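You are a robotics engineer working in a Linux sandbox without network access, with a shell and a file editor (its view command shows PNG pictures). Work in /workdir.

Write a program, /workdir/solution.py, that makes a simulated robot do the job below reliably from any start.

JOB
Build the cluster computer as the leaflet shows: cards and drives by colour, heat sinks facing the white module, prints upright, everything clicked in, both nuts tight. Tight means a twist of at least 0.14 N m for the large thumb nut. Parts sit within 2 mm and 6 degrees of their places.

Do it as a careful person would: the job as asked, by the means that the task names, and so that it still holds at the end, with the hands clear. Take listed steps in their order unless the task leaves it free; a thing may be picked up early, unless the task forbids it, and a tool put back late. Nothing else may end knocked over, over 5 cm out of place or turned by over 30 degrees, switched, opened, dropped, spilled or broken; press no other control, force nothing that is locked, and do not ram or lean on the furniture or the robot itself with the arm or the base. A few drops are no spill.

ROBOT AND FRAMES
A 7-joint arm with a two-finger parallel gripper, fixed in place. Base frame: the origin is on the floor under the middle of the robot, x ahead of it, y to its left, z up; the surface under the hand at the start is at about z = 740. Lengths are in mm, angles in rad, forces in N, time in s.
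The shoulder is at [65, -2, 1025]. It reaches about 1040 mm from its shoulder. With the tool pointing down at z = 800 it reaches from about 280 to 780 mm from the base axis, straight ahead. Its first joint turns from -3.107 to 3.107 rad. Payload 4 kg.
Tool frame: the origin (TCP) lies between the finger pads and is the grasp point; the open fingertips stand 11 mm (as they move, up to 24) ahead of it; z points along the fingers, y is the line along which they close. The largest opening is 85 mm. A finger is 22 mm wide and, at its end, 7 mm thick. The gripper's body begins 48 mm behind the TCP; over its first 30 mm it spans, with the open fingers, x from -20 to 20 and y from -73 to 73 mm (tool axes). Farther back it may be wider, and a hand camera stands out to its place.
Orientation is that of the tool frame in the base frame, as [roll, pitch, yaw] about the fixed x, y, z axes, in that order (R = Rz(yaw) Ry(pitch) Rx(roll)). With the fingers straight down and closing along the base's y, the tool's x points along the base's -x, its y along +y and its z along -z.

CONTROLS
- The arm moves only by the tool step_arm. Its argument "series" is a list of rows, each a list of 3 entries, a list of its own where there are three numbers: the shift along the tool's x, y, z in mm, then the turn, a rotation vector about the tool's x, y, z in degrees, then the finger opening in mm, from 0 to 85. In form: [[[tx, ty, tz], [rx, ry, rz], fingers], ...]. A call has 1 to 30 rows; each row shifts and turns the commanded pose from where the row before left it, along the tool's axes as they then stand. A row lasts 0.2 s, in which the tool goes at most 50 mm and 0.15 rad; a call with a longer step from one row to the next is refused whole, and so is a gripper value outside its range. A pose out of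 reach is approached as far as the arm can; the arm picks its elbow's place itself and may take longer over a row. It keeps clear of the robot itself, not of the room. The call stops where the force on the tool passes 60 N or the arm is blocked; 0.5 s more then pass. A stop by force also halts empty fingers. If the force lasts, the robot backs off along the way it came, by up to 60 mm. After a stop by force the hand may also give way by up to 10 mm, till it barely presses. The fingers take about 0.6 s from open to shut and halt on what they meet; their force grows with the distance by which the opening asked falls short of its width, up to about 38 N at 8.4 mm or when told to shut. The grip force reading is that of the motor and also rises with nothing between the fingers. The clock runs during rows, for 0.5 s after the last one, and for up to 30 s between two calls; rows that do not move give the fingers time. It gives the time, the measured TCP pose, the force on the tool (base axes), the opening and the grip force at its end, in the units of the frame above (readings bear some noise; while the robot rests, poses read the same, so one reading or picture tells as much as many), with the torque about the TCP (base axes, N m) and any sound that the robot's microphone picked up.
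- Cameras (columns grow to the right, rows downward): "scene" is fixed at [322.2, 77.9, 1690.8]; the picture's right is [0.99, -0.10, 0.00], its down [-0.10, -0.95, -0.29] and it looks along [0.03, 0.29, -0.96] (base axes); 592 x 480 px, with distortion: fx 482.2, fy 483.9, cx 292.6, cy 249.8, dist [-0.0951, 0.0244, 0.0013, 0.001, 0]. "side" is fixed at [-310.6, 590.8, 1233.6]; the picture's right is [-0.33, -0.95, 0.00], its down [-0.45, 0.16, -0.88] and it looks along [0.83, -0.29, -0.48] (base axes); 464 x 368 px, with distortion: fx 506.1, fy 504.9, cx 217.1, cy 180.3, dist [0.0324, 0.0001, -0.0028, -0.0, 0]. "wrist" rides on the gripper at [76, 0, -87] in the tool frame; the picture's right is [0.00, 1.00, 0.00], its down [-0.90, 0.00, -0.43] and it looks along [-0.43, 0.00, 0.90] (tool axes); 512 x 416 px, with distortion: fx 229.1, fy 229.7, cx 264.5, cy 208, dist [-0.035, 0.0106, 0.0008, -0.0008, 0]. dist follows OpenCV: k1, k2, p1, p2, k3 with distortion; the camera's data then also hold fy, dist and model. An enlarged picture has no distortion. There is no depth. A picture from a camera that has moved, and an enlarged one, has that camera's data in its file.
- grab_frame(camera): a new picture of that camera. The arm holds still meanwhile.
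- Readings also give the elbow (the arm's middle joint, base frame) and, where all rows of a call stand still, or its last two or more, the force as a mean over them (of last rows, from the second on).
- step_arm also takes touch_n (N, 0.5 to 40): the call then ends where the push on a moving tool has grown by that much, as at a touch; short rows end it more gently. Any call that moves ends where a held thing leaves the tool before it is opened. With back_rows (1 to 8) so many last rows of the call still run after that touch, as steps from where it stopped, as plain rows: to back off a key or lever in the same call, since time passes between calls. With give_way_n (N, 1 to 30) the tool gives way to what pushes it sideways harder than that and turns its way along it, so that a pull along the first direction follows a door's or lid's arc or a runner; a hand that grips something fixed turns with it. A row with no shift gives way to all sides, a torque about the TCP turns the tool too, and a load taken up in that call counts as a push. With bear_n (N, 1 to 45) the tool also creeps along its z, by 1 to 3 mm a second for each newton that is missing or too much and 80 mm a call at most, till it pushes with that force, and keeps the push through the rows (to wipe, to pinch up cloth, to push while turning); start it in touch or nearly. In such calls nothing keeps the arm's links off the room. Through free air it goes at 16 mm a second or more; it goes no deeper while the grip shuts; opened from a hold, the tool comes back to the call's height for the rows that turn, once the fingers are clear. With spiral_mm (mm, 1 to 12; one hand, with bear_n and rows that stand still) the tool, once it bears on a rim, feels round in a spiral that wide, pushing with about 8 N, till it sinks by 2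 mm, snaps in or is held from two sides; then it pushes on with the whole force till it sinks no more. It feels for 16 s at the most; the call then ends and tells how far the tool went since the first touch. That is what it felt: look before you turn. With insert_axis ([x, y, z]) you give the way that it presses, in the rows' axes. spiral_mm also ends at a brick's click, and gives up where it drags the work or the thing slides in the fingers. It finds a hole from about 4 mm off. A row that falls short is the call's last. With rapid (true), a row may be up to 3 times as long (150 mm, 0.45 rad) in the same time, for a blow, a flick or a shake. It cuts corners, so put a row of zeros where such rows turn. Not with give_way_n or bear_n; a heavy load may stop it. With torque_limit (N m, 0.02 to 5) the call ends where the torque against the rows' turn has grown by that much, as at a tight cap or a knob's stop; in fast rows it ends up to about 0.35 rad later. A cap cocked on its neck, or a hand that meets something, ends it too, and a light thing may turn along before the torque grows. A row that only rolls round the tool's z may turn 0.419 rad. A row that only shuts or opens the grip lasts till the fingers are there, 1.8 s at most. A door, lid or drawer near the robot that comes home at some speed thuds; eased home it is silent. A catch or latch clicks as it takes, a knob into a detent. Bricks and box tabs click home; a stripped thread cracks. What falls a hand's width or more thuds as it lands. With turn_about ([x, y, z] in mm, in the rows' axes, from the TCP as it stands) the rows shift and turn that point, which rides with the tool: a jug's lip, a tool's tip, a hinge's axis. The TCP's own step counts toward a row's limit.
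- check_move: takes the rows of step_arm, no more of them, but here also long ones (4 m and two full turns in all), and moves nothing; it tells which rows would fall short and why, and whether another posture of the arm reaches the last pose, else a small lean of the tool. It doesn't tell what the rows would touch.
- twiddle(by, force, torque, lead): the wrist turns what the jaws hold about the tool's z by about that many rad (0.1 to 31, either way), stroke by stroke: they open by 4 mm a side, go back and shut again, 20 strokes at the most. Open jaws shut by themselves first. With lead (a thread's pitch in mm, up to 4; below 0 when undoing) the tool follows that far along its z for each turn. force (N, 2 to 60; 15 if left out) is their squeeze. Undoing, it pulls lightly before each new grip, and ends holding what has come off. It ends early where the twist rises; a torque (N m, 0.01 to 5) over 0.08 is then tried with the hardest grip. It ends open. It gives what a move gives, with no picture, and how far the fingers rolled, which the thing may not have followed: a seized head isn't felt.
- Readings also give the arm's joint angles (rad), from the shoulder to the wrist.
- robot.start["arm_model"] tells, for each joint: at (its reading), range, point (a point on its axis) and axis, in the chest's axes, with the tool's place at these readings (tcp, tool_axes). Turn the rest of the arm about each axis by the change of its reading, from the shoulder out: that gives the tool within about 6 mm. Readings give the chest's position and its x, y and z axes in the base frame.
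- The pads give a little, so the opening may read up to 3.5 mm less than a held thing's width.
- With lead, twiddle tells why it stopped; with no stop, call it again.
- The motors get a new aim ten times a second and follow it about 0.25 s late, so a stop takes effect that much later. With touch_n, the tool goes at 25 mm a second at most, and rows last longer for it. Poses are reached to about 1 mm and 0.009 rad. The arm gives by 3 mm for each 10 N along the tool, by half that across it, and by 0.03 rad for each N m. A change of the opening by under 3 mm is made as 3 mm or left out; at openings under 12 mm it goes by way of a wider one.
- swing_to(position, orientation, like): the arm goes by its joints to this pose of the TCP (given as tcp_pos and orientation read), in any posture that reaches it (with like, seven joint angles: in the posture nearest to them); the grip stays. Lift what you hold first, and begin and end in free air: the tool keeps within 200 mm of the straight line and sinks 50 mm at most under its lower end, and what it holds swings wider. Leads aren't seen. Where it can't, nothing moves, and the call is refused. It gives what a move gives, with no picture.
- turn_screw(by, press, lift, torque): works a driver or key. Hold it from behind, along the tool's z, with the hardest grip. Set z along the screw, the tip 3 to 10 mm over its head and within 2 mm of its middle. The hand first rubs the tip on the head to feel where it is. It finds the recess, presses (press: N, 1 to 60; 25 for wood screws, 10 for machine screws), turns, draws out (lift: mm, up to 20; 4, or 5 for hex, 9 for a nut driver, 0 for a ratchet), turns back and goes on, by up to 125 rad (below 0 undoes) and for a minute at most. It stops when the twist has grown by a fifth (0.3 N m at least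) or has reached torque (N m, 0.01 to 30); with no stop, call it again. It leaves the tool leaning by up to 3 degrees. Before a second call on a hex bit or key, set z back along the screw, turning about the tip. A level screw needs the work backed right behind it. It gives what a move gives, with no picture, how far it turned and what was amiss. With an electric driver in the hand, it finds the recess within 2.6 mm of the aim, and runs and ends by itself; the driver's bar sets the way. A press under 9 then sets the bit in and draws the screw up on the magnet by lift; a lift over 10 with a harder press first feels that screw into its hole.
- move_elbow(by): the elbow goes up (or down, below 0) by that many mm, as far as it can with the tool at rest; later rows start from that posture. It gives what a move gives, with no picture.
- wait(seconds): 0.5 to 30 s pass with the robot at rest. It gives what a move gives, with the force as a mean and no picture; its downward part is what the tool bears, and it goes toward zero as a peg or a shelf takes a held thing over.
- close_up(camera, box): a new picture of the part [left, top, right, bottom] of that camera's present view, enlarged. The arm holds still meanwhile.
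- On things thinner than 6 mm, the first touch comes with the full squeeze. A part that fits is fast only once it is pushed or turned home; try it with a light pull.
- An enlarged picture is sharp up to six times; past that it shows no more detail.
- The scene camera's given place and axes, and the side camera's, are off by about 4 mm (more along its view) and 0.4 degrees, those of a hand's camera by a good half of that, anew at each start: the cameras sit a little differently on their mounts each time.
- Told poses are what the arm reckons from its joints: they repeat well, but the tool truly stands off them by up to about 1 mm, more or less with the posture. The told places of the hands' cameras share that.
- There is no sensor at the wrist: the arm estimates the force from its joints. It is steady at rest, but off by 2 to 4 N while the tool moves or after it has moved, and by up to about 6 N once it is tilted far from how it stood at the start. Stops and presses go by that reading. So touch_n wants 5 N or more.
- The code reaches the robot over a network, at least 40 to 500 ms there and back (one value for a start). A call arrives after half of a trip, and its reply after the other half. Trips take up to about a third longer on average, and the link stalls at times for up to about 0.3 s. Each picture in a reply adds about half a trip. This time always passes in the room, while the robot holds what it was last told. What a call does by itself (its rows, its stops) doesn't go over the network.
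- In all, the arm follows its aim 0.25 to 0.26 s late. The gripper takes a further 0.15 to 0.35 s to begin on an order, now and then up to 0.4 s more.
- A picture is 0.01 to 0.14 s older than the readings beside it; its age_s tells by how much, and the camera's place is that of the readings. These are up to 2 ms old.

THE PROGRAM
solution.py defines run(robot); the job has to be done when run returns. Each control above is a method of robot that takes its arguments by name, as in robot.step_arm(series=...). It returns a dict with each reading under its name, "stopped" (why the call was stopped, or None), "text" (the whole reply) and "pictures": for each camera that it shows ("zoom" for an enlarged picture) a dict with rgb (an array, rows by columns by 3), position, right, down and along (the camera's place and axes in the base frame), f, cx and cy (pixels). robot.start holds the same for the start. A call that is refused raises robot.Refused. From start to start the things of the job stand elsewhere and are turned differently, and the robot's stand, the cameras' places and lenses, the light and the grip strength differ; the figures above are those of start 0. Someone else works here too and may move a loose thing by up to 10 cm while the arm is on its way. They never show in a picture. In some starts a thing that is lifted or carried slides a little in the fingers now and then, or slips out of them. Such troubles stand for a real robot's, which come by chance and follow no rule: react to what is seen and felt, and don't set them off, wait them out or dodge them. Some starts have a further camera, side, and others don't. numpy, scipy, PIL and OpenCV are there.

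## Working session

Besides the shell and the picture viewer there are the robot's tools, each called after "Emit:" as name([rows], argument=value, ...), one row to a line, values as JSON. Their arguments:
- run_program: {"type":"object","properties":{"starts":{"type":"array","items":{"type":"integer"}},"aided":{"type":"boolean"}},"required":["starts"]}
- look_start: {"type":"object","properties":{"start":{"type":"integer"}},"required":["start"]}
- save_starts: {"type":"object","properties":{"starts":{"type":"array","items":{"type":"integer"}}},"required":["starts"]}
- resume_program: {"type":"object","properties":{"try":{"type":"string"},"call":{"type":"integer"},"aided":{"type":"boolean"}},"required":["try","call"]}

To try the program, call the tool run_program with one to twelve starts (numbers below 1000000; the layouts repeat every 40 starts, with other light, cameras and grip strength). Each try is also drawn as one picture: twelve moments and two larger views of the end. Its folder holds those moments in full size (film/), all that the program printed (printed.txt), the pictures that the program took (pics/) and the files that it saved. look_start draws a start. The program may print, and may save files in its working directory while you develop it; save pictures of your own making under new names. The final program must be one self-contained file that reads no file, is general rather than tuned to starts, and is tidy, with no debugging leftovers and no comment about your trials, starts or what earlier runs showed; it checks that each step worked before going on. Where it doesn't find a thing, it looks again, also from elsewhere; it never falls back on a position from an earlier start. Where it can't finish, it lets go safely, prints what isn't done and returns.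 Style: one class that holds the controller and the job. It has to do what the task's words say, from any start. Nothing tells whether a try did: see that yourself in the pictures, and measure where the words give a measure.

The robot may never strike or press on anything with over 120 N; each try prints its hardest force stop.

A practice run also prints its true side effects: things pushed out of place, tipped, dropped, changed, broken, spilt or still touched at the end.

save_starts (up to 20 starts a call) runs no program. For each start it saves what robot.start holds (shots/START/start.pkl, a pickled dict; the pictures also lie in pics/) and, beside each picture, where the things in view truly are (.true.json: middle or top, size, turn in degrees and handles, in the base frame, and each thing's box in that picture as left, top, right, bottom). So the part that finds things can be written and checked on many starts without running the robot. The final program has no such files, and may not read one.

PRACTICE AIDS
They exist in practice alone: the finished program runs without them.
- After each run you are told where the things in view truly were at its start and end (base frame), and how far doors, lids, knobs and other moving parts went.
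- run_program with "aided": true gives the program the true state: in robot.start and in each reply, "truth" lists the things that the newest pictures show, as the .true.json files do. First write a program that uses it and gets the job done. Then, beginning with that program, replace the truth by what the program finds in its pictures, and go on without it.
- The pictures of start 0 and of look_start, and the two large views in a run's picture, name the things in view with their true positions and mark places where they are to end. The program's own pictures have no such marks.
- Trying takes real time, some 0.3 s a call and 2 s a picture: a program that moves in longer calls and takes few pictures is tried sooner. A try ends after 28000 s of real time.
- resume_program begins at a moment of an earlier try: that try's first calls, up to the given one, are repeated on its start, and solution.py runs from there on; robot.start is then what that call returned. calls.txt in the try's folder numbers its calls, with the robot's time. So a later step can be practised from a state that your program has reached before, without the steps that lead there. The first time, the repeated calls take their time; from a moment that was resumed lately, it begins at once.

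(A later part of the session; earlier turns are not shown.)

```bash
cd /workdir; cat > w/brief.sh <<'E'
#!/bin/bash
# brief view of a log: parts, stops, sounds, sights
grep -E "=====|heard|sight miss|touch_n|spiral|first touch|TRUTH|Trouble|Error|==" "$1" | grep -v "says stopped in row [0-9]*: touch$" | sed -E "s/'insert_axis': \[[^]]*\]//; s/the commanded pose is now the measured one//; s/ +/ /g; s/move \[[^]]*\] //" | cut -c1-170
E
chmod +x w/brief.sh; cat runs/015_start40/log.txt | cut -c1-250; w/brief.sh runs/015_start0/log.txt | grep -v TRUTH
```

```text
  #1 says out of reach, approached as far as the arm can: row 23 (row 23: joint 1 at its end (1 is at the shoulder); short by 11.0 mm and 0.087 rad)
  #1 move [394.7 417.8 892.1 -67.2   0. ] miss [135.85  -8.87 -41.35   0.35  -0.12 -76.81]  F [1.3, 0.8, -0.9] gap 85.1 t=5.7 STOP
Traceback (most recent call last):
  File "solution.py", line 1193, in run
    b.calibrate(); b.save('cal')
    ~~~~~~~~~~~^^
  File "solution.py", line 889, in calibrate
    self.travel(self.viewpoint(centre, outward + twist, height))
    ~~~~~~~~~~~^^^^^^^^^^^^^^^^^^^^^^^^^^^^^^^^^^^^^^^^^^^^^^^^^
  File "solution.py", line 821, in travel
    raise Trouble('the arm was held up on its way')
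<run_path>.Trouble: the arm was held up on its way

== saved cal at call 9 t=17.4 real 16 cpu 1
===== 0 backplane
 #13 miss [ 0.02 -0.02 -0.09 -0.13 -0. 0.06] {'touch_n': 8} F [-0.8, -0.3, -0.1] gap 66.0 t=27.8 
 sight miss [-0.16 0.19 22.39 0.22 0.19 -0.19] in hand [-0.2 -0.09 -0.14 0.34 0.2 0.04]
 sight miss [ 0.47 -0.73 10.16 0.13 0.16 -0.18] in hand [-0.21 -0.11 -0.11 0.27 0.25 0.05]
 sight miss [-0.28 0.34 9.85 0.11 0.15 -0.19] in hand [-0.2 -0.11 -0.1 0.23 0.24 0.03]
 #24 miss [ 0.05 -0.19 -11.12 -0.03 -0.12 -0.03] {'touch_n': 8, 'stride': 5} F [-2.0, 0.3, 2.2] gap 56.0 t=40.0 STOP
 sight miss [-0.16 0.12 2.18 0.07 -0.04 -0.08] in hand [-0.22 -0.09 -0.1 0.21 0.31 0.08]
 #26 miss [ -0.3 0.13 -18.81 0.18 -0.19 -0.06] {'stride': 2, 'touch_n': 12} F [0.2, 1.4, 0.4] gap 56.0 t=41.9 STOP
 #27 miss [ 0.18 -0.1 -21.6 0. -0. 0. ] {'stride': 2, 'touch_n': 16} F [0.1, -0.9, 0.2] gap 56.0 t=43.6 STOP
 #28 miss [ -0.03 -0.07 -24. 0. -0. 0. ] {'stride': 2, 'touch_n': 20} F [-1.2, -0.4, 1.1] gap 56.0 t=45.6 STOP
 #29 says heard: snap | stopped in row 8: touch
 #29 miss [ 0.09 -0.42 -25. 0. -0. -0.06] {'stride': 2, 'touch_n': 24} F [-0.4, -0.6, -2.0] gap 56.0 t=47.8 STOP
 sight miss [ 0.05 0.02 0.63 -0.04 -0.22 0.1 ] in hand [-0.25 -0.09 -0.03 0.25 0.35 0.05]
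== saved 0 at call 33 t=50.1 real 56 cpu 3
===== 1 white module
 #37 miss [ 0.01 -0.38 0.42 0.04 0.01 0.29] {'touch_n': 8} F [0.1, 0.9, -0.4] gap 44.5 t=56.7 
 sight miss [-0.49 0.46 20.6 0.22 -0.32 0.42] in hand [ 0.64 -0.2 0.47 -0. -1.44 0.03]
 sight miss [ 0.88 -0.44 9.38 -0. -0.19 -0.51] in hand [ 0.66 -0.23 0.42 0. -1.62 0.02]
 sight miss [-0.37 0.18 9.19 -0.02 -0.47 0.15] in hand [ 0.74 -0.26 0.44 -0. -1.81 0.02]
 #48 miss [ -0.17 -0.55 -14.68 -0. -0.04 0.06] {'touch_n': 8, 'stride': 5} F [-0.3, -0.9, 1.9] gap 34.1 t=68.1 STOP
 sight miss [ 0.25 0.66 5.6 -0.02 -0.51 0.16] in hand [ 0.76 -0.26 0.43 -0.01 -1.86 0.03]
 #50 says the tool went since the first touch: [-1.8, -2.6, -1.9] | stopped in row 5: it sank and bears again, or is held from two sides; 
 #50 miss [ 0.04 3.29 2.06 1.46 -0.01 0.72] {'pause': 5, 'bear_n': 10, 'spiral_mm': 2.5, } F [1.1, 0.3, 1.3] gap 34.1 t=84.1 STOP
 sight miss [ 0.52 -0.18 3.81 1.4 -0.47 -0.58] in hand [ 0.67 -0.26 0.45 -0. -1.86 0.02]
 #52 miss [ -0.2 -0.83 -18.24 0. 0.03 -0.01] {'stride': 2, 'touch_n': 12} F [0.7, -0.7, -0.2] gap 34.1 t=86.0 STOP
 #53 says heard: snap | stopped in row 6: touch
 #53 miss [ -0.87 -0.67 -19.57 -0.11 -0. 0. ] {'stride': 2, 'touch_n': 16} F [0.5, -0.4, 0.2] gap 34.1 t=87.8 STOP
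 sight miss [ 0.27 0.3 0.62 1.27 -0.39 -0.58] in hand [ 0.75 -0.26 0.5 -0. -1.73 0.03]
== saved 1 at call 57 t=90.5 real 112 cpu 4
===== 2 orange module
 #61 miss [-0.15 -0.07 0.68 0.11 -0.11 -0. ] {'touch_n': 8} F [-1.1, -1.6, -1.1] gap 43.6 t=98.1 
 sight miss [ 0.54 -0.23 20.75 0.09 -0.36 -0.11] in hand [ 0.56 -0.19 0.56 -0.03 -1.71 0.06]
 sight miss [ 0. -0.27 9.18 0.15 -0.47 -0.01] in hand [ 0.59 -0.36 0.53 -0.09 -1.82 0.14]
 #70 miss [ -0.35 -0.92 -14.43 -0.08 0.09 -0. ] {'touch_n': 8, 'stride': 5} F [-1.1, -1.0, 0.7] gap 34.1 t=107.7 STOP
 sight miss [ 0.2 0.65 5.43 0.17 -0.67 0.1 ] in hand [ 0.61 -0.4 0.58 -0.14 -2. 0.2 ]
 #72 says the tool went since the first touch: [-1.6, -1.5, -0.6] | stopped in row 5: it sank and bears again, or is held from two sides; 
 #72 miss [-0.53 2.09 1.16 1.5 0.53 0.3 ] {'pause': 5, 'bear_n': 10, 'spiral_mm': 2.5, } F [-1.5, -0.1, 1.7] gap 34.1 t=115.9 STOP
 sight miss [ 0.15 -0.35 4.53 1.62 -1.08 -0.26] in hand [ 0.55 -0.42 0.51 -0.18 -1.85 0.25]
 #74 miss [ -0.18 -0.73 -17.55 -0.03 -0.02 -0.08] {'stride': 2, 'touch_n': 12} F [0.2, -0.2, 1.8] gap 34.1 t=117.8 STOP
 #75 says heard: snap | stopped in row 6: touch
 #75 miss [ -0.38 -0.29 -19.9 -0.11 -0. -0. ] {'stride': 2, 'touch_n': 16} F [1.1, -0.1, -2.2] gap 34.1 t=119.5 STOP
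 sight miss [ 0.11 0.1 1.11 1.53 -1.1 -0.19] in hand [ 0.62 -0.41 0.59 -0.22 -1.89 0.32]
== saved 2 at call 79 t=122.1 real 161 cpu 5
== saved 2 at call 87 t=133.3 real 173 cpu 5
===== 3 guide
 #91 miss [-0.6 0.37 0.27 0. -0. 0. ] {'touch_n': 8} F [0.1, -0.3, 0.2] gap 22.0 t=140.9 
 sight miss [ 0.57 -0.67 27.8 -0.1 -0. -0.12] in hand [-0.8 -0.15 0.5 -0.14 0.16 -0.07]
 sight miss [ 0.37 0.22 15.55 -0.06 -0.04 -0.11] in hand [-0.84 -0.18 0.46 -0.16 0.21 -0.06]
 #100 miss [ 0.72 -1.14 -9.22 0.1 -0.01 -0.03] {'touch_n': 8, 'stride': 5} F [-0.1, -0.9, 1.0] gap 12.0 t=152.3 STOP
 sight miss [-0.01 -0.75 0.03 -0.13 -0.18 -0.04] in hand [-0.81 -0.19 0.5 -0.15 0.26 -0.06]
 #102 miss [ 0.16 0.03 -18.85 0.04 0.06 -0. ] {'stride': 2, 'touch_n': 12} F [-0.6, 0.2, 0.5] gap 12.0 t=154.2 STOP
 #103 miss [ 0.02 0.13 -21.6 0.3 0. 0.06] {'stride': 2, 'touch_n': 16} F [-0.9, 0.2, -0.1] gap 12.0 t=156.1 STOP
 #104 miss [ 0.07 -0.27 -24. -0.11 0. -0. ] {'stride': 2, 'touch_n': 20} F [0.6, 0.6, 0.3] gap 12.0 t=158.2 STOP
 #105 miss [ -0.09 -0.11 -26.4 0. 0. 0. ] {'stride': 2, 'touch_n': 24} F [0.6, 1.3, -0.7] gap 12.0 t=160.5 STOP
 #106 miss [ 0.06 -0.1 -28.8 0. 0. 0. ] {'stride': 2, 'touch_n': 28} F [0.3, 0.7, 0.0] gap 12.0 t=163.1 STOP
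 sight miss [ 0.31 -0.94 -0.24 -0.16 -0.34 -0.07] in hand [-0.92 -0.13 0.41 -0.01 0.44 -0.09]
== saved 3 at call 110 t=165.3 real 222 cpu 6
===== 4 guide
 #114 miss [-0.61 0.02 0.16 -0. 0. 0. ] {'touch_n': 8} F [-0.5, 0.2, 0.5] gap 21.6 t=174.5 
 sight miss [-0.93 -1.2 28.04 0.05 -0.01 -0.18] in hand [-0.4 -0.16 0.33 -0.1 0.18 -0.05]
 sight miss [-0.54 -0.23 16.44 -0.11 0.03 -0.22] in hand [-0.44 -0.12 0.39 -0.15 0.17 -0.08]
 #123 miss [-0.37 -0.53 -8.6 -0.04 0.03 0.07] {'touch_n': 8, 'stride': 5} F [-2.0, -1.3, 0.3] gap 12.0 t=183.2 STOP
 sight miss [-0.35 -0.87 0.08 -0.14 -0.1 -0.18] in hand [-0.56 -0.12 0.36 -0.17 0.29 -0.09]
 #125 miss [ 0.1 0.07 -19.29 -0.04 0.03 0.04] {'stride': 2, 'touch_n': 12} F [-0.9, -0.1, -0.3] gap 12.0 t=184.9 STOP
 #126 miss [ -0.05 0.02 -21.6 0. 0. -0. ] {'stride': 2, 'touch_n': 16} F [-1.3, 0.6, 0.8] gap 12.0 t=186.5 STOP
 #127 miss [ 0.24 0.06 -24. 0. 0. -0. ] {'stride': 2, 'touch_n': 20} F [-2.6, 0.0, 2.7] gap 12.0 t=188.4 STOP
 #128 miss [ 0.03 0.1 -26.4 0.11 -0. -0. ] {'stride': 2, 'touch_n': 24} F [-2.4, 0.4, 0.2] gap 12.0 t=190.5 STOP
 #129 miss [ 0.32 0.09 -28.8 0.07 -0.06 0. ] {'stride': 2, 'touch_n': 28} F [-2.1, 0.7, -0.5] gap 12.0 t=192.8 STOP
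 sight miss [-0.56 -1.07 -0.01 -0.31 -0.2 -0.23] in hand [-0.58 -0.11 0.28 -0.15 0.37 -0.11]
== saved 4 at call 133 t=195.4 real 268 cpu 7
===== 5 fan
 #137 miss [-0.29 0.19 0.18 -0. -0. -0. ] {'touch_n': 8} F [-1.5, 0.2, 0.2] gap 59.5 t=201.9 
 sight miss [ 0.34 0.24 42.55 0.41 -0.03 0.5 ] in hand [-0.13 -0.21 -0.53 0.09 -0.13 -0.03]
 sight miss [-0.07 -0.49 31.06 -0.04 -0.32 0.01] in hand [-0.13 -0.21 -0.59 0.11 -0.16 -0.07]
 #146 miss [-0.13 0.5 -6.47 0.01 -0.02 0.04] {'touch_n': 8, 'stride': 5} F [-1.1, 0.3, 1.2] gap 50.1 t=210.9 STOP
 sight miss [ 0.21 0.92 -2.17 1.22 -0.33 -0.07] in hand [-0.03 -0.14 -0.65 0.12 -1.38 -0.11]
 #148 miss [ -0.31 0.11 -18.94 0.01 -0.06 0.05] {'stride': 2, 'touch_n': 12} F [-0.9, -0.6, 1.7] gap 50.1 t=212.7 STOP
 #149 miss [ -0.09 0.08 -21.6 -0. 0. 0. ] {'stride': 2, 'touch_n': 16} F [-1.6, -1.3, 2.2] gap 50.1 t=214.5 STOP
 #150 miss [ -0.04 0.17 -24. -0. 0. 0. ] {'stride': 2, 'touch_n': 20} F [-1.8, -0.2, 2.0] gap 50.1 t=216.5 STOP
 #151 miss [ -0.12 0.23 -26.2 0.3 0.11 -0.11] {'stride': 2, 'touch_n': 24} F [-0.7, 1.0, 1.0] gap 50.1 t=218.9 STOP
 #152 miss [ -0.06 -0.05 -28.8 0.11 0. 0. ] {'stride': 2, 'touch_n': 28} F [-0.7, 1.1, 2.2] gap 50.1 t=221.4 STOP
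 sight miss [ 0.22 0.7 -2.45 1.12 0.04 -0.04] in hand [-0.04 -0.16 -0.64 0.13 -1.27 -0.13]
== saved 5 at call 156 t=223.7 real 314 cpu 8
== saved 5 at call 164 t=237.1 real 330 cpu 9
===== 6 red card
 #168 miss [ 0.09 0.04 -0.28 -0. 0. 0.11] {'touch_n': 8} F [-0.3, -0.8, 0.6] gap 54.3 t=246.9 
 sight miss [ 0.63 -1.25 37.39 -0.27 0.29 -0.05] in hand [ 0.44 -0.27 -0.04 0.05 -0.21 -0.13]
 sight miss [ 0.37 -0.27 26. -0.3 0.2 -0.12] in hand [ 0.46 -0.31 -0.13 0.03 -0.28 -0.16]
 #177 miss [ -0.16 -0.11 -32.11 -0. -0.03 -0.03] {'touch_n': 8, 'stride': 5} F [-0.7, 0.5, 0.7] gap 43.9 t=254.6 STOP
 sight miss [ 0.08 -0.23 22.94 -0.34 0.25 -0.21] in hand [ 0.49 -0.32 -0.15 0.05 -0.23 -0.23]
 #179 says the tool went since the first touch: [-1.8, 2.5, -0.2]
 #179 miss [-3.37 -1.42 0.22 -0.37 -0.36 -0.49] {'pause': 5, 'bear_n': 10, 'spiral_mm': 2.5, } F [-4.9, -3.2, 9.7] gap 43.9 t=271.9 
 sight miss [-3.33 0.9 23.07 -0.79 0.65 0.36] in hand [ 0.5 -0.34 -0.02 0.05 -0.22 -0.24]
 #181 miss [ 1.68 -0.09 -18.18 0.14 -0.01 -0.84] {'stride': 2, 'touch_n': 12} F [-1.2, -1.4, 0.2] gap 43.9 t=273.9 STOP
 #182 miss [ -0.16 0.47 -21.1 0.17 0.34 0. ] {'stride': 2, 'touch_n': 16} F [-1.4, -0.5, -0.4] gap 43.9 t=275.7 STOP
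 #183 miss [ 0.55 0.59 -8.3 0.12 -0. 0.17] {'stride': 2, 'touch_n': 20} F [-2.6, -5.4, 14.6] gap 43.9 t=278.6 STOP
 #184 says heard: snap | stopped in row 10: touch
 #184 miss [ -0.36 0.6 -21.69 0.23 0.17 0. ] {'stride': 2, 'touch_n': 24} F [-2.3, -3.6, 2.1] gap 43.9 t=281.2 STOP
 sight miss [ 0.5 0.11 1.5 -0.37 -0.45 0.95] in hand [ 0.73 -0.43 0.39 0.29 -0.88 -0.26]
== saved 6 at call 188 t=284.6 real 432 cpu 10
===== 7 yellow card
 #192 miss [ 0.38 -0.82 -0.11 -0. 0. 0. ] {'touch_n': 8} F [-0.8, -0.1, 0.3] gap 54.0 t=290.5 
 sight miss [-0.86 -0.31 37.93 0.45 0.08 -0.08] in hand [ 0.13 -0.12 -0.54 -0.21 -0.02 -0.04]
 sight miss [ 1.08 -0.43 26.44 0.44 -0.05 -0.13] in hand [ 0.16 -0.17 -0.55 -0.25 -0.15 -0.05]
 sight miss [-0.13 -0.41 25.96 0.49 -0.21 0.02] in hand [ 0.19 -0.22 -0.53 -0.26 -0.3 -0.05]
 #203 miss [ -0.05 -0.15 -15.22 -0.01 -0.01 0.05] {'touch_n': 8, 'stride': 5} F [-0.2, -1.2, -3.4] gap 43.9 t=300.6 STOP
 sight miss [ 0.93 -0.61 6.24 0.35 -1.16 -0.04] in hand [ 0.31 -0.24 -0.32 -0.17 -1.26 -0.01]
 #205 says the tool went since the first touch: [-1.0, 0.6, -2.1]
 #205 miss [-1.43 -0.09 2.19 -0.04 0.52 -0.01] {'pause': 5, 'bear_n': 10, 'spiral_mm': 2.5, } F [-0.1, -1.6, 6.0] gap 43.9 t=318.0 
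 sight miss [ 1.11 -0.34 4.33 0.13 -2. -0.01] in hand [ 0.22 -0.23 -0.18 -0.04 -1.65 0.05]
 #207 says heard: snap | stopped in row 6: touch
 #207 miss [ -0.14 0.19 -16.91 0.05 0.07 -0.01] {'stride': 2, 'touch_n': 12} F [1.4, 1.0, 0.1] gap 43.9 t=320.0 STOP
 sight miss [ 1.26 -0.35 2.26 0.07 -1.98 0.06] in hand [ 0.05 -0.19 -0.08 0.01 -1.6 0.12]
== saved 7 at call 211 t=322.3 real 525 cpu 11
===== 8 green card
 #215 miss [ 0.16 0.21 0.55 0. -0. 0. ] {'touch_n': 8} F [-0.7, -0.5, -0.7] gap 54.0 t=327.8 
 sight miss [ 0.07 -0.41 37.94 -0.03 -0.09 -0.51] in hand [ 0.13 -0.19 0.21 0.05 -0.52 0.03]
 sight miss [-0.46 -0. 26.53 -0.09 -0.06 0.04] in hand [ 0.12 -0.19 0.17 0.07 -0.51 0.05]
 #224 miss [ 0.2 0.27 -13.58 0.11 -0.07 0.07] {'touch_n': 8, 'stride': 5} F [-0.3, 0.8, -3.9] gap 43.9 t=336.3 STOP
 sight miss [ 0.82 -0.22 5.06 -0.08 -0.88 -0.01] in hand [ 0.24 -0.28 0.29 0.12 -1.31 0.06]
 #226 says the tool went since the first touch: [0.1, 1.3, -2.4] | heard: snap | stopped in row 5: it sank and bears again, or is held from two sides; 
 #226 miss [-0.43 -1.02 2.32 -0.77 0.43 0.61] {'pause': 5, 'bear_n': 10, 'spiral_mm': 2.5, } F [-1.6, -0.8, -0.3] gap 43.9 t=353.4 STOP
 sight miss [ 1.16 -0.36 3. -0.97 -1.41 -0.62] in hand [ 0.17 -0.29 0.44 0.18 -1.44 0.08]
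 sight miss [ 1.2 -0.37 3.2 -1. -1.38 -0.64] in hand [ 0.04 -0.28 0.58 0.24 -1.39 0.09]
== saved 8 at call 231 t=355.7 real 604 cpu 12
===== 9 blue card
 #235 miss [ 0.02 -0.32 0.06 -0. 0. -0. ] {'touch_n': 8} F [-0.1, -1.7, 0.3] gap 54.0 t=361.8 
 sight miss [ 0.27 -0.4 37.99 -0.01 -0.19 -0.21] in hand [-0.03 -0.15 -0.33 -0.15 -0.87 0.13]
 sight miss [ 0.19 -0.28 25.74 -0.01 -0.17 -0.23] in hand [-0.1 -0.2 -0.27 -0.17 -0.88 0.16]
 #244 miss [ 0.12 0.23 -12.73 0.08 0.02 0.02] {'touch_n': 8, 'stride': 5} F [-0.2, -0.7, -6.8] gap 43.9 t=370.6 STOP
 sight miss [ 0.68 -0.4 3.47 0.03 -0.44 -0.13] in hand [-0.15 -0.22 -0.05 -0.16 -1.16 0.18]
 #246 says the tool went since the first touch: [0.9, 0.4, -0.7] | heard: snap | stopped in row 5: it sank and bears again, or is held from two sides; 
 #246 miss [ 0.44 -1.24 0.89 -0.77 -0.37 -0.08] {'pause': 5, 'bear_n': 10, 'spiral_mm': 2.5, } F [-1.4, -1.2, -0.1] gap 43.9 t=377.0 STOP
 sight miss [ 0.27 -0.38 2.77 -0.74 0.18 -0.05] in hand [-0.22 -0.24 0.14 -0.2 -1.04 0.19]
 sight miss [ 0.3 -0.38 2.75 -0.72 0.22 -0.07] in hand [-0.27 -0.25 0.3 -0.23 -1.04 0.19]
== saved 9 at call 251 t=379.6 real 655 cpu 13
== saved 9 at call 259 t=391.2 real 669 cpu 13
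===== 10 pillar
 #263 miss [-0.2 0.33 0.56 0.13 -0. 0. ] {'touch_n': 8} F [-1.5, -1.2, 1.7] gap 21.6 t=397.0 
 sight miss [ 0.5 2.37 102.67 0.13 -0.35 0.35] in hand [ 0.43 -0.28 0.47 -0.13 -0.49 0. ]
 sight miss [ 0.44 -0.58 90.57 0.22 -0.32 0.49] in hand [ 0.45 -0.38 0.38 -0.22 -0.49 0. ]
 sight miss [-0.24 0.28 90.66 -0.24 0.22 -0.06] in hand [ 0.49 -0.45 0.31 -0.29 -0.47 0. ]
 #274 miss [ 0.11 1.04 -8.5 0.03 -0.04 -0.01] {'touch_n': 8, 'stride': 5} F [-0.5, 0.4, -0.9] gap 11.2 t=408.9 STOP
 sight miss [-0.04 -0.74 -0.84 -0.17 -0.05 -0.14] in hand [ 0.63 -0.43 0.32 -0.38 -0.7 0. ]
 #276 miss [ -0.2 0.46 -19.19 0.04 -0.04 -0.04] {'stride': 2, 'touch_n': 12} F [-0.7, 0.3, -0.8] gap 11.2 t=410.8 STOP
 #277 miss [ -0.35 0.3 -21.6 0. 0. 0. ] {'stride': 2, 'touch_n': 16} F [-0.2, 0.3, 0.3] gap 11.2 t=412.6 STOP
 #278 miss [ -0.47 0.33 -23.89 0. 0. 0. ] {'stride': 2, 'touch_n': 20} F [0.1, -1.3, 0.4] gap 11.2 t=414.6 STOP
 #279 miss [ -0.32 0.23 -26.4 0. 0. 0. ] {'stride': 2, 'touch_n': 24} F [-0.8, -0.5, 0.5] gap 11.2 t=416.8 STOP
 #280 miss [ -0.46 0.16 -28.7 0. 0. 0. ] {'stride': 2, 'touch_n': 28} F [-1.6, -1.2, 0.9] gap 11.2 t=419.3 STOP
 sight miss [-0.06 -0.84 -1.03 -0.05 -0.49 -0.15] in hand [ 0.9 -0.44 0.43 -0.42 -1.15 0. ]
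== saved 10 at call 284 t=421.6 real 725 cpu 15
===== 11 pillar
 #288 miss [-0.74 -0.05 0.49 -0. 0. -0. ] {'touch_n': 8} F [-2.0, -0.4, 0.6] gap 21.6 t=428.4 
 sight miss [ -0.22 -0.16 104.16 -0.04 -0.17 0.04] in hand [ 0.01 -0.33 0.28 -0.14 -0.51 0. ]
 sight miss [ 0.46 0.42 90.47 0.15 -0.01 0.06] in hand [-0.01 -0.29 0.21 -0.31 -0.41 0. ]
 #297 miss [-1.32 0.39 -8.6 -0.06 0.06 0.01] {'touch_n': 8, 'stride': 5} F [-1.8, 0.0, 1.1] gap 12.0 t=439.3 STOP
 sight miss [-1.83 0.14 -1.05 0.13 0.39 0.03] in hand [ 0.03 -0.4 0.25 -0.29 0.05 0. ]
 #299 miss [ 0.01 0.32 -19.36 -0.05 0.02 0. ] {'stride': 2, 'touch_n': 12} F [-1.7, -0.3, 0.4] gap 12.0 t=441.1 STOP
 #300 miss [ 0.01 0.24 -21.6 0. 0. -0. ] {'stride': 2, 'touch_n': 16} F [0.6, -0.3, 0.0] gap 12.0 t=442.8 STOP
 #301 miss [ -0.14 0.23 -23.7 0. 0. -0. ] {'stride': 2, 'touch_n': 20} F [-1.4, -1.1, -0.6] gap 12.0 t=444.8 STOP
 #302 miss [ -0.07 0.17 -26.1 0. 0. -0. ] {'stride': 2, 'touch_n': 24} F [-1.0, -0.4, 0.2] gap 12.0 t=447.0 STOP
 #303 miss [ -0.92 -0.06 -15.8 0. 0. -0. ] {'stride': 2, 'touch_n': 28} F [-0.5, -1.5, -0.9] gap 12.0 t=450.8 STOP
 sight miss [ 0.33 -0.47 -14.48 0.1 -0.98 0.05] in hand [ 0.26 -0.38 0.25 -0.26 -1.34 0. ]
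== saved 11 at call 307 t=453.2 real 782 cpu 15
===== 12 plate
 #311 miss [-0.05 -0.46 -0.11 -0. -0. -0. ] {'touch_n': 8} F [-0.9, 0.5, -0.1] gap 68.4 t=458.8 
 sight miss [-0.33 -0.47 28.81 0.01 0.03 0.22] in hand [ 0.29 -0.11 -0.5 0.07 0.02 0.14]
 sight miss [ 0.04 0.55 16.73 0.07 -0.06 0.28] in hand [ 0.34 -0.06 -0.42 0.04 -0.11 0.16]
 #320 miss [-0.32 1.02 -9.22 -0.01 -0.08 0.07] {'touch_n': 8, 'stride': 5} F [-0.5, -0.2, 1.6] gap 58.0 t=467.1 STOP
 sight miss [ 0.48 -0.38 -0.45 -0.04 -0.04 0.07] in hand [ 0.29 -0.07 -0.44 0.14 -0.19 0.15]
 #322 miss [ -0.41 0.73 -19.26 0. 0.01 -0.04] {'stride': 2, 'touch_n': 12} F [-1.5, 0.7, -0.2] gap 58.0 t=468.9 STOP
 #323 miss [ 0.08 -0.1 -21.7 -0.3 -0.11 -0. ] {'stride': 2, 'touch_n': 16} F [-2.4, 1.0, -0.7] gap 58.0 t=470.9 STOP
 #324 miss [ -0.3 0.41 -23.7 0. 0. -0. ] {'stride': 2, 'touch_n': 20} F [-0.9, -2.3, -0.4] gap 58.0 t=472.9 STOP
 #325 miss [ -0.02 -0.19 -26.2 0. 0. -0. ] {'stride': 2, 'touch_n': 24} F [-0.6, 0.6, 0.4] gap 58.0 t=475.1 STOP
 #326 miss [ 0.34 0.53 -14.2 -0.57 -0.06 0.06] {'stride': 2, 'touch_n': 28} F [-5.9, -5.6, 23.7] gap 57.6 t=478.7 STOP
 sight miss [ 0.43 -1.23 -15.87 -0.8 -0.1 -0.07] in hand [ 0.67 0.59 -0.86 0.05 -0.38 0.05]
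== saved 12 at call 331 t=482.9 real 851 cpu 17
== saved 12 at call 339 t=498.9 real 866 cpu 17
===== 13 nut
 #343 miss [ 0.63 0.21 0.33 0.13 0. -0. ] {'touch_n': 8} F [-0.4, 0.5, 0.6] gap 29.6 t=505.1 
 sight miss [ 0.62 -0.21 24.6 0.25 0.59 -0.31] in hand [ 0.39 -0.22 -0.13 0.03 3.46 0. ]
 sight miss [-0.12 0.06 13.27 -0.24 0.41 0.13] in hand [ 0.31 -0.23 -0.27 0.04 3.76 0. ]
 #352 miss [ 0.26 -0.18 -12.16 0. -0.09 0.02] {'touch_n': 8, 'stride': 5} F [-0.5, 0.1, 0.7] gap 20.0 t=512.8 STOP
 sight miss [-0.84 0.26 2.89 -0.22 1.6 0.07] in hand [ 0.02 -0.28 -0.28 0.05 4.95 0.01]
== saved nut13 at call 353 t=512.8 real 886 cpu 18
```

```bash
cd /workdir; for s in 80 120; do echo START $s; w/brief.sh runs/015_start$s/log.txt | grep -v "TRUTH\|== saved" | awk '/===== [0-9]+ /{p=($2==0||($2>=6&&$2<=9)||$2==12)} p' | sed -E 's/in hand.*//; s/gap [0-9.]+ t=[0-9.]+//; s/\{.stride.: 2, /{/' | cut -c1-110; done; cat runs/015_start40/pics/000_wrist.json | head -30; ls runs/015_start40/pics
```

```text
START 80
===== 0 backplane
 #13 miss [-0.16 -0.25 0.32 0. -0. 0. ] {'touch_n': 8} F [-0.3, -0.7, -0.3]  
 sight miss [ 0.39 -0.36 22.27 0.06 -0.1 0.13] 
 sight miss [-0.4 -0.35 10.09 -0.08 -0.11 0.11] 
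 #22 miss [ -0.17 0.63 -10.71 -0.07 -0.03 0.05] {'touch_n': 8, 'stride': 5} F [-0.2, 0.1, 1.0]  STOP
 sight miss [-0.26 0.34 1.91 -0.01 -0.26 0.1 ] 
 #24 miss [ -0.02 -0.27 -19.07 -0.01 0.01 0. ] {'touch_n': 12} F [0.1, -0.4, 1.2]  STOP
 #25 miss [ -0.11 0.08 -21.6 -0. 0. -0. ] {'touch_n': 16} F [-0.4, -0.1, 1.0]  STOP
 #26 miss [ -0.12 0.09 -23.7 -0. 0. -0. ] {'touch_n': 20} F [-0.1, 0.2, 0.4]  STOP
 #27 miss [ -0.28 0.2 -23.3 0.11 0.11 0. ] {'touch_n': 24} F [0.2, 0.2, 1.7]  STOP
 #28 miss [ -0.23 0.03 -28.8 0.13 -0. -0. ] {'touch_n': 28} F [0.4, 0.1, 1.7]  STOP
 sight miss [ 0.07 -0.5 -1.13 -0.3 2.58 -0.46] 
===== 6 red card
 #161 miss [ 0.24 -0.11 0.38 -0.07 0. -0. ] {'touch_n': 8} F [0.7, 0.5, 0.6]  
 sight miss [ 0.96 -1.51 37.21 -0.32 -0.21 0.13] 
 sight miss [ 0.11 1.14 26.78 -0.31 -0.35 0.15] 
 sight miss [-0.75 -0.06 25.25 -0.38 -0.32 0.16] 
 sight miss [ 0.26 0.19 26.93 -0.05 0.05 0.26] 
 #174 miss [ -0.55 -0.1 -31.74 -0.08 0.07 0.01] {'touch_n': 8, 'stride': 5} F [0.2, -1.2, 1.3]  STOP
 sight miss [ 0.35 0.61 23.87 -0.07 0.16 0.32] 
 #176 says the tool went since the first touch: [-2.4, -2.4, -16.6] | stopped in row 5: it sank and bears agai
 #176 miss [-0.19 2.6 16.89 1.77 -0.22 -0.55] {'pause': 5, 'bear_n': 10, 'spiral_mm': 2.5, } F [0.2, 1.2, 1.3]
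 sight miss [ 1.15 0.45 7.12 1.79 -0.38 0.79] 
 #178 miss [ -0.43 -0.74 -18.33 -0.02 0.03 0.05] {'touch_n': 12} F [0.0, 0.3, 1.3]  STOP
 #179 says heard: snap | stopped in row 8: touch
 #179 miss [ 0.18 -0.67 -18.69 -0.23 -0. -0.06] {'touch_n': 16} F [0.9, -0.6, 2.0]  STOP
 sight miss [ 1.1 0.21 3.29 1.63 -0.34 0.78] 
===== 7 yellow card
 #187 miss [0.81 0.54 0.02 0. 0.06 0. ] {'touch_n': 8} F [0.7, -0.4, 0.4]  
 sight miss [ 0.63 0.23 37.29 -0.12 0.25 -0.14] 
 sight miss [-0.76 0.42 25.83 -0.16 -0.05 -0.03] 
 sight miss [ 0.29 -0.43 25.91 -0.19 -0.04 0.02] 
 #198 miss [ -0.8 -0.49 -15.8 0.02 0.01 -0.01] {'touch_n': 8, 'stride': 5} F [-0.4, -0.5, -1.4]  STOP
 sight miss [ 1.39 -0.05 7.03 -0.29 -0.99 -0.01] 
 #200 says the tool went since the first touch: [0.9, 0.9, -2.0]
 #200 miss [ 0.44 -1.58 2.19 -0.96 -0.52 0.64] {'pause': 5, 'bear_n': 10, 'spiral_mm': 2.5, } F [-4.6, -3.6, 8
 sight miss [ 1.45 0.81 5.35 -1.31 -1.3 -0.48] 
 #202 says heard: snap | stopped in row 6: touch
 #202 miss [ -0.33 0.77 -17.12 0.23 0.21 -0.15] {'touch_n': 12} F [-1.8, -1.6, 0.9]  STOP
 sight miss [ 1.74 0.37 3.46 -1.14 -1.59 -0.32] 
===== 8 green card
 #210 miss [-0.28 -0.59 0.62 -0.11 -0.11 -0.06] {'touch_n': 8} F [-1.1, 0.1, 0.5]  
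 sight miss [ 0.16 0.22 37.54 -0.12 0.23 -0.23] 
 sight miss [-0.47 0.82 25.71 -0.17 0.01 -0.11] 
 sight miss [-0.03 0.26 25.25 -0.08 0.3 -0.06] 
 #221 miss [ -0.54 -0.9 -14.8 0.38 0.04 -0.52] {'touch_n': 8, 'stride': 5} F [0.9, 1.0, -3.6]  STOP
 sight miss [ 1.34 1.58 5.54 0.16 -0.69 0.41] 
 #223 says the tool went since the first touch: [0.1, -0.2, -0.8] | heard: snap | stopped in row 5: it sank an
 #223 miss [ 0.01 0.36 1.4 0.11 -0.14 0.04] {'pause': 5, 'bear_n': 10, 'spiral_mm': 2.5, } F [1.2, -0.3, -1.0]
 sight miss [ 1.24 1.66 4.11 0.25 -0.59 0.45] 
 sight miss [ 1.56 1.39 4.34 0.09 -0.66 0.48] 
===== 9 blue card
 #232 miss [-0.03 0.2 0.42 -0. 0.06 -0. ] {'touch_n': 8} F [0.8, -0.5, -0.1]  
 sight miss [ 0.35 -0.91 36.96 0.23 0. -0.11] 
 sight miss [-1.22 -0.18 25.73 0.07 -0.06 -0.01] 
 sight miss [ 1.17 -0.94 26.53 0.04 -0.1 0.06] 
 sight miss [ 0.05 -0.12 25.26 -0.02 -0.05 0.11] 
 #245 miss [ 0.13 -0.23 -16.74 -0.28 -0.34 0.01] {'touch_n': 8, 'stride': 5} F [0.4, -0.6, -0.9]  STOP
 sight miss [ 1.14 -0.34 7.28 -0.41 -0.9 0.05] 
 #247 says the tool went since the first touch: [-1.4, 0.8, -2.9]
 #247 miss [-1.47 -0.04 3.07 0.05 1.05 -0.46] {'pause': 5, 'bear_n': 10, 'spiral_mm': 2.5, } F [2.4, -1.5, 8.8
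 sight miss [ 1.27 -0.43 4.42 -0.45 -1.98 0.46] 
 #249 says heard: snap | stopped in row 6: touch
 #249 miss [ 0.62 0.32 -18.12 0.03 -0.17 -0.64] {'touch_n': 12} F [-0.5, -1.5, 2.6]  STOP
 sight miss [ 1.34 -0.41 3.72 -0.44 -1.69 1.01] 
===== 12 plate
 #305 miss [ 0.06 -0.32 0.49 -0. 0.11 -0. ] {'touch_n': 8} F [-1.3, 0.9, 0.6]  
 sight miss [ 0.07 0.42 28.58 -0.26 -0.42 -0.43] 
 sight miss [ 0.51 -0.1 16.97 0.04 0.01 -0.03] 
 #314 miss [-0.5 -0.53 -8.84 -0.03 -0.01 -0.02] {'touch_n': 8, 'stride': 5} F [-1.4, -0.6, 0.9]  STOP
 sight miss [ 0.41 0.12 -0.14 0.06 -0.17 0.13] 
 #316 miss [ -0.22 0.34 -19.05 -0.01 -0.01 -0.03] {'touch_n': 12} F [-1.1, -0.7, -0.2]  STOP
 #317 miss [ -0.04 -0.03 -21.7 0.23 0. 0.11] {'touch_n': 16} F [-1.1, -0.4, 0.3]  STOP
 #318 miss [ -0.34 -0.53 -23. 0.11 0. 0. ] {'touch_n': 20} F [-0.2, 0.9, -1.0]  STOP
 #319 miss [ 0.4 -0.53 -12.1 0.34 -0.29 0. ] {'touch_n': 24} F [-3.3, -3.2, 19.0]  STOP
 #320 miss [-0.14 -1.4 -7.08 1.55 -0. -0. ] {'touch_n': 28} F [-6.5, -7.4, 29.8]  
 sight miss [ -0.63 2.9 -37.15 2. -1.37 0.1 ] 
START 120
===== 0 backplane
 #13 miss [-0.7 0.3 -0.28 0. 0. -0.11] {'touch_n': 8} F [-0.1, 0.7, -0.5]  
 sight miss [ 0.08 -1.25 20.98 0.03 -0.03 -0.5 ] 
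 sight miss [-0.04 0.15 10.54 0.04 -0.14 0. ] 
 #22 miss [-0.46 -0.24 -9.93 -0.06 -0.06 -0.01] {'touch_n': 8, 'stride': 5} F [0.1, -0.8, 0.8]  STOP
 sight miss [ 0.29 0.23 1.7 0.06 -0.24 0.08] 
 #24 miss [ -0.04 -0.23 -19.03 -0.08 -0.04 -0.03] {'touch_n': 12} F [0.0, -1.4, 1.7]  STOP
 #25 miss [ 0.09 -0.08 -21.6 0. 0. -0. ] {'touch_n': 16} F [-0.1, -1.9, 1.7]  STOP
 #26 miss [ 0.37 -0.05 -23.7 0. 0. -0. ] {'touch_n': 20} F [-0.4, -1.8, 1.2]  STOP
 #27 miss [ 0.21 0.08 -23.3 -0.11 -0. 0. ] {'touch_n': 24} F [-1.0, -0.8, 2.5]  STOP
 #28 miss [ -0.02 -0.07 -28.8 -0. 0. 0. ] {'touch_n': 28} F [-0.5, -0.5, 2.0]  STOP
 sight miss [-0.08 -0.78 -2.09 0.04 2.16 -0.31] 
===== 6 red card
 #163 miss [-0.23 0.24 -0.1 -0.13 0.11 0. ] {'touch_n': 8} F [-0.4, 0.4, 0.4]  
 sight miss [ 0.7 -0.15 38.47 0.09 -0.35 0.01] 
 sight miss [ 0.1 0.65 25.64 0.01 -0.3 0.06] 
 sight miss [-0.16 -0.56 26.04 0.01 -0.39 0.11] 
 #174 miss [ -0.23 -0.83 -32.5 -0.04 0.01 0.03] {'touch_n': 8, 'stride': 5} F [-1.2, -0.7, -0.2]  STOP
 sight miss [-0.26 -0.25 23.63 -0.07 -0.26 0.07] 
 #176 says the tool went since the first touch: [2.2, -0.6, -0.1]
 #176 miss [ 2.16 -1.38 0.29 -0.17 -0.62 0.3 ] {'pause': 5, 'bear_n': 10, 'spiral_mm': 2.5, } F [-3.0, -0.7, 5
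 sight miss [ 1.09 0.77 23.4 -0.35 0.26 -0.26] 
 #178 miss [ 0.49 -0.08 -18.31 -0.31 -0.13 -0.44] {'touch_n': 12} F [-1.9, -1.0, -1.3]  STOP
 #179 miss [ 0.61 1.24 -9.3 0.53 0.46 0.06] {'touch_n': 16} F [-1.5, -1.4, 1.3]  STOP
 #180 says heard: snap | stopped in row 7: touch
 #180 miss [ -0.53 -0.43 -22.9 0. -0.11 0. ] {'touch_n': 20} F [-1.7, -0.3, -1.0]  STOP
 sight miss [ 0.77 -0.31 9.46 -0.38 1.06 0.17] 
===== 7 yellow card
 #188 miss [-0.16 -0.14 0.22 0. -0. -0. ] {'touch_n': 8} F [0.4, -0.1, 1.3]  
 sight miss [-0. -0.7 39.06 -0.05 -0.1 -0.08] 
 sight miss [ 0.19 0.18 25.42 -0.25 -0.05 -0.14] 
 #197 miss [ -0.1 0.29 -16.4 -0.03 0.01 0.02] {'touch_n': 8, 'stride': 5} F [-1.5, 0.3, 0.6]  STOP
 sight miss [ 0.91 -0.28 7.15 -0.35 -0.7 -0.11] 
 #199 says the tool went since the first touch: [0.4, 0.6, -1.5]
 #199 miss [-0.24 -0.84 1.69 -0.37 -0.28 0.53] {'pause': 5, 'bear_n': 10, 'spiral_mm': 2.5, } F [-3.4, -4.1, 9
 sight miss [ 0.88 -0.04 5.71 -0.74 -0.85 -0.62] 
 #201 says heard: snap | stopped in row 8: touch
 #201 miss [ -0.52 0.47 -15.07 0.23 0.18 -0.52] {'touch_n': 12} F [-2.5, -2.8, 1.9]  STOP
 sight miss [ 0.83 -0.22 1.64 -0.6 -1. -0.1 ] 
===== 8 green card
 #209 miss [ 0.11 0.11 -0.49 -0. -0. 0. ] {'touch_n': 8} F [0.1, 0.4, 1.8]  
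 sight miss [ 0.75 -0.08 38.5 0.01 -0.2 -0.29] 
 sight miss [-0.34 -0.48 25.59 -0.1 -0.37 -0.28] 
 #218 miss [ 0.33 -0.43 -14.48 0.01 -0.03 -0.04] {'touch_n': 8, 'stride': 5} F [0.0, -0.7, -1.7]  STOP
 sight miss [ 0.92 -0.17 5.42 -0.16 -0.95 -0.21] 
 #220 says the tool went since the first touch: [1.0, -0.5, -2.3]
 #220 miss [ 1.26 -0.42 2.31 -0. -0.55 0.37] {'pause': 5, 'bear_n': 10, 'spiral_mm': 2.5, } F [-3.7, -0.8, 5.8
 sight miss [ 0.84 0.04 2.95 -0.27 -0.09 -0.66] 
 #222 says heard: snap | stopped in row 6: touch
 #222 miss [ -0.4 0.09 -17.84 0.24 0.16 -0.56] {'touch_n': 12} F [-2.5, 1.6, -0.8]  STOP
 sight miss [ 0.79 -0.01 1.93 -0.13 -0.03 -0.14] 
===== 9 blue card
 #230 miss [ 0.28 -0.68 -0.05 -0. 0. -0. ] {'touch_n': 8} F [-0.3, 0.4, 0.8]  
 sight miss [-0.08 -0.38 37.78 0.12 0. -0.34] 
 sight miss [ 0.07 0.02 26. 0.08 -0.04 -0.24] 
 #239 miss [ 0.37 0.23 -14.08 0.06 0.01 -0. ] {'touch_n': 8, 'stride': 5} F [0.3, -0.2, -1.8]  STOP
 sight miss [ 1.03 -0.38 5.69 -0.02 -0.46 -0.19] 
 #241 says the tool went since the first touch: [0.5, 1.1, -1.4]
 #241 miss [-0.28 -1.66 1.82 -0.99 -0.33 -1.37] {'pause': 5, 'bear_n': 10, 'spiral_mm': 2.5, } F [-6.9, -6.4, 
 sight miss [ 1.02 -0.47 4.17 -1.14 -0.81 1.11] 
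 #243 says heard: snap | stopped in row 6: touch
 #243 miss [ -0.1 -0.27 -17.08 -0.36 0.14 0.06] {'touch_n': 12} F [-4.0, -3.8, 1.5]  STOP
 sight miss [ 1.23 -0.84 2.47 -1.68 -0.79 0.99] 
===== 12 plate
 #302 miss [-0.71 -0.26 0.38 0. 0. -0.11] {'touch_n': 8} F [-0.2, -0.1, 1.4]  
 sight miss [-1.42 -0.19 30.02 -0.09 0.19 -0.12] 
 sight miss [ 0.8 -0.03 17.97 -0.08 0.32 -0.14] 
 sight miss [ 0.21 -0.02 17.62 -0.13 0.38 -0.16] 
 #313 miss [ -0.24 0.18 -20.54 0.01 -0.02 -0.17] {'touch_n': 8, 'stride': 5} F [0.1, 0.0, 2.0]  STOP
 sight miss [-0.22 -0.14 13.48 -0.34 7.81 -0.29] 
 #315 says the tool went since the first touch: [0.0, -1.0, -0.6]
 #315 miss [ 0.67 0.64 0.48 0.81 0.46 -0.2 ] {'pause': 5, 'bear_n': 10, 'spiral_mm': 2.5, } F [2.4, 1.1, 6.9] 
 sight miss [ 0.38 -0.5 12.73 0.25 7.75 -0.14] 
 #317 miss [ -0.29 0.08 -19.2 0.16 0.02 -0.25] {'touch_n': 12} F [2.7, 2.2, 0.6]  STOP
 #318 miss [ 0.59 -0.09 -21.6 -0.11 -0. -0.06] {'touch_n': 16} F [2.4, 3.3, 0.0]  STOP
 #319 miss [ -0.06 0.05 -23.9 0.12 -0. -0.23] {'touch_n': 20} F [2.5, 2.3, 0.3]  STOP
 #320 miss [ 0.27 -0.75 -25.99 -0.12 0. 0.11] {'touch_n': 24} F [1.6, 1.8, -0.3]  STOP
 #321 miss [ 0.1 -0.45 -26.9 0.23 -0.17 0.17] {'touch_n': 28} F [1.7, 1.5, -0.9]  STOP
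 sight miss [ 0.21 -0.71 12.65 0.35 5.97 0.01] 
{"position": [383.1, 38.7, 1107.7], "right": [-0.0001, 1.0, 0.0004], "down": [0.9024, -0.0, 0.4308], "along": [0.4308, 0.0004, -0.9024], "f": 229.1, "cx": 264.5, "cy": 208.0, "fy": 229.7, "dist": [-0.035, 0.0106, 0.0008, -0.0008, 0], "model": "radial", "age_s": 0.025}000_scene.json
000_scene.png
000_side.json
000_side.png
000_wrist.json
000_wrist.png
```

Emit:
save_starts(starts=[40,80,120])

```text
shots/40: start.pkl, pics/000_scene.true.json, pics/000_wrist.true.json, pics/000_side.true.json
shots/80: start.pkl, pics/000_scene.true.json, pics/000_wrist.true.json, pics/000_side.true.json
shots/120: start.pkl, pics/000_scene.true.json, pics/000_wrist.true.json, pics/000_side.true.json
```

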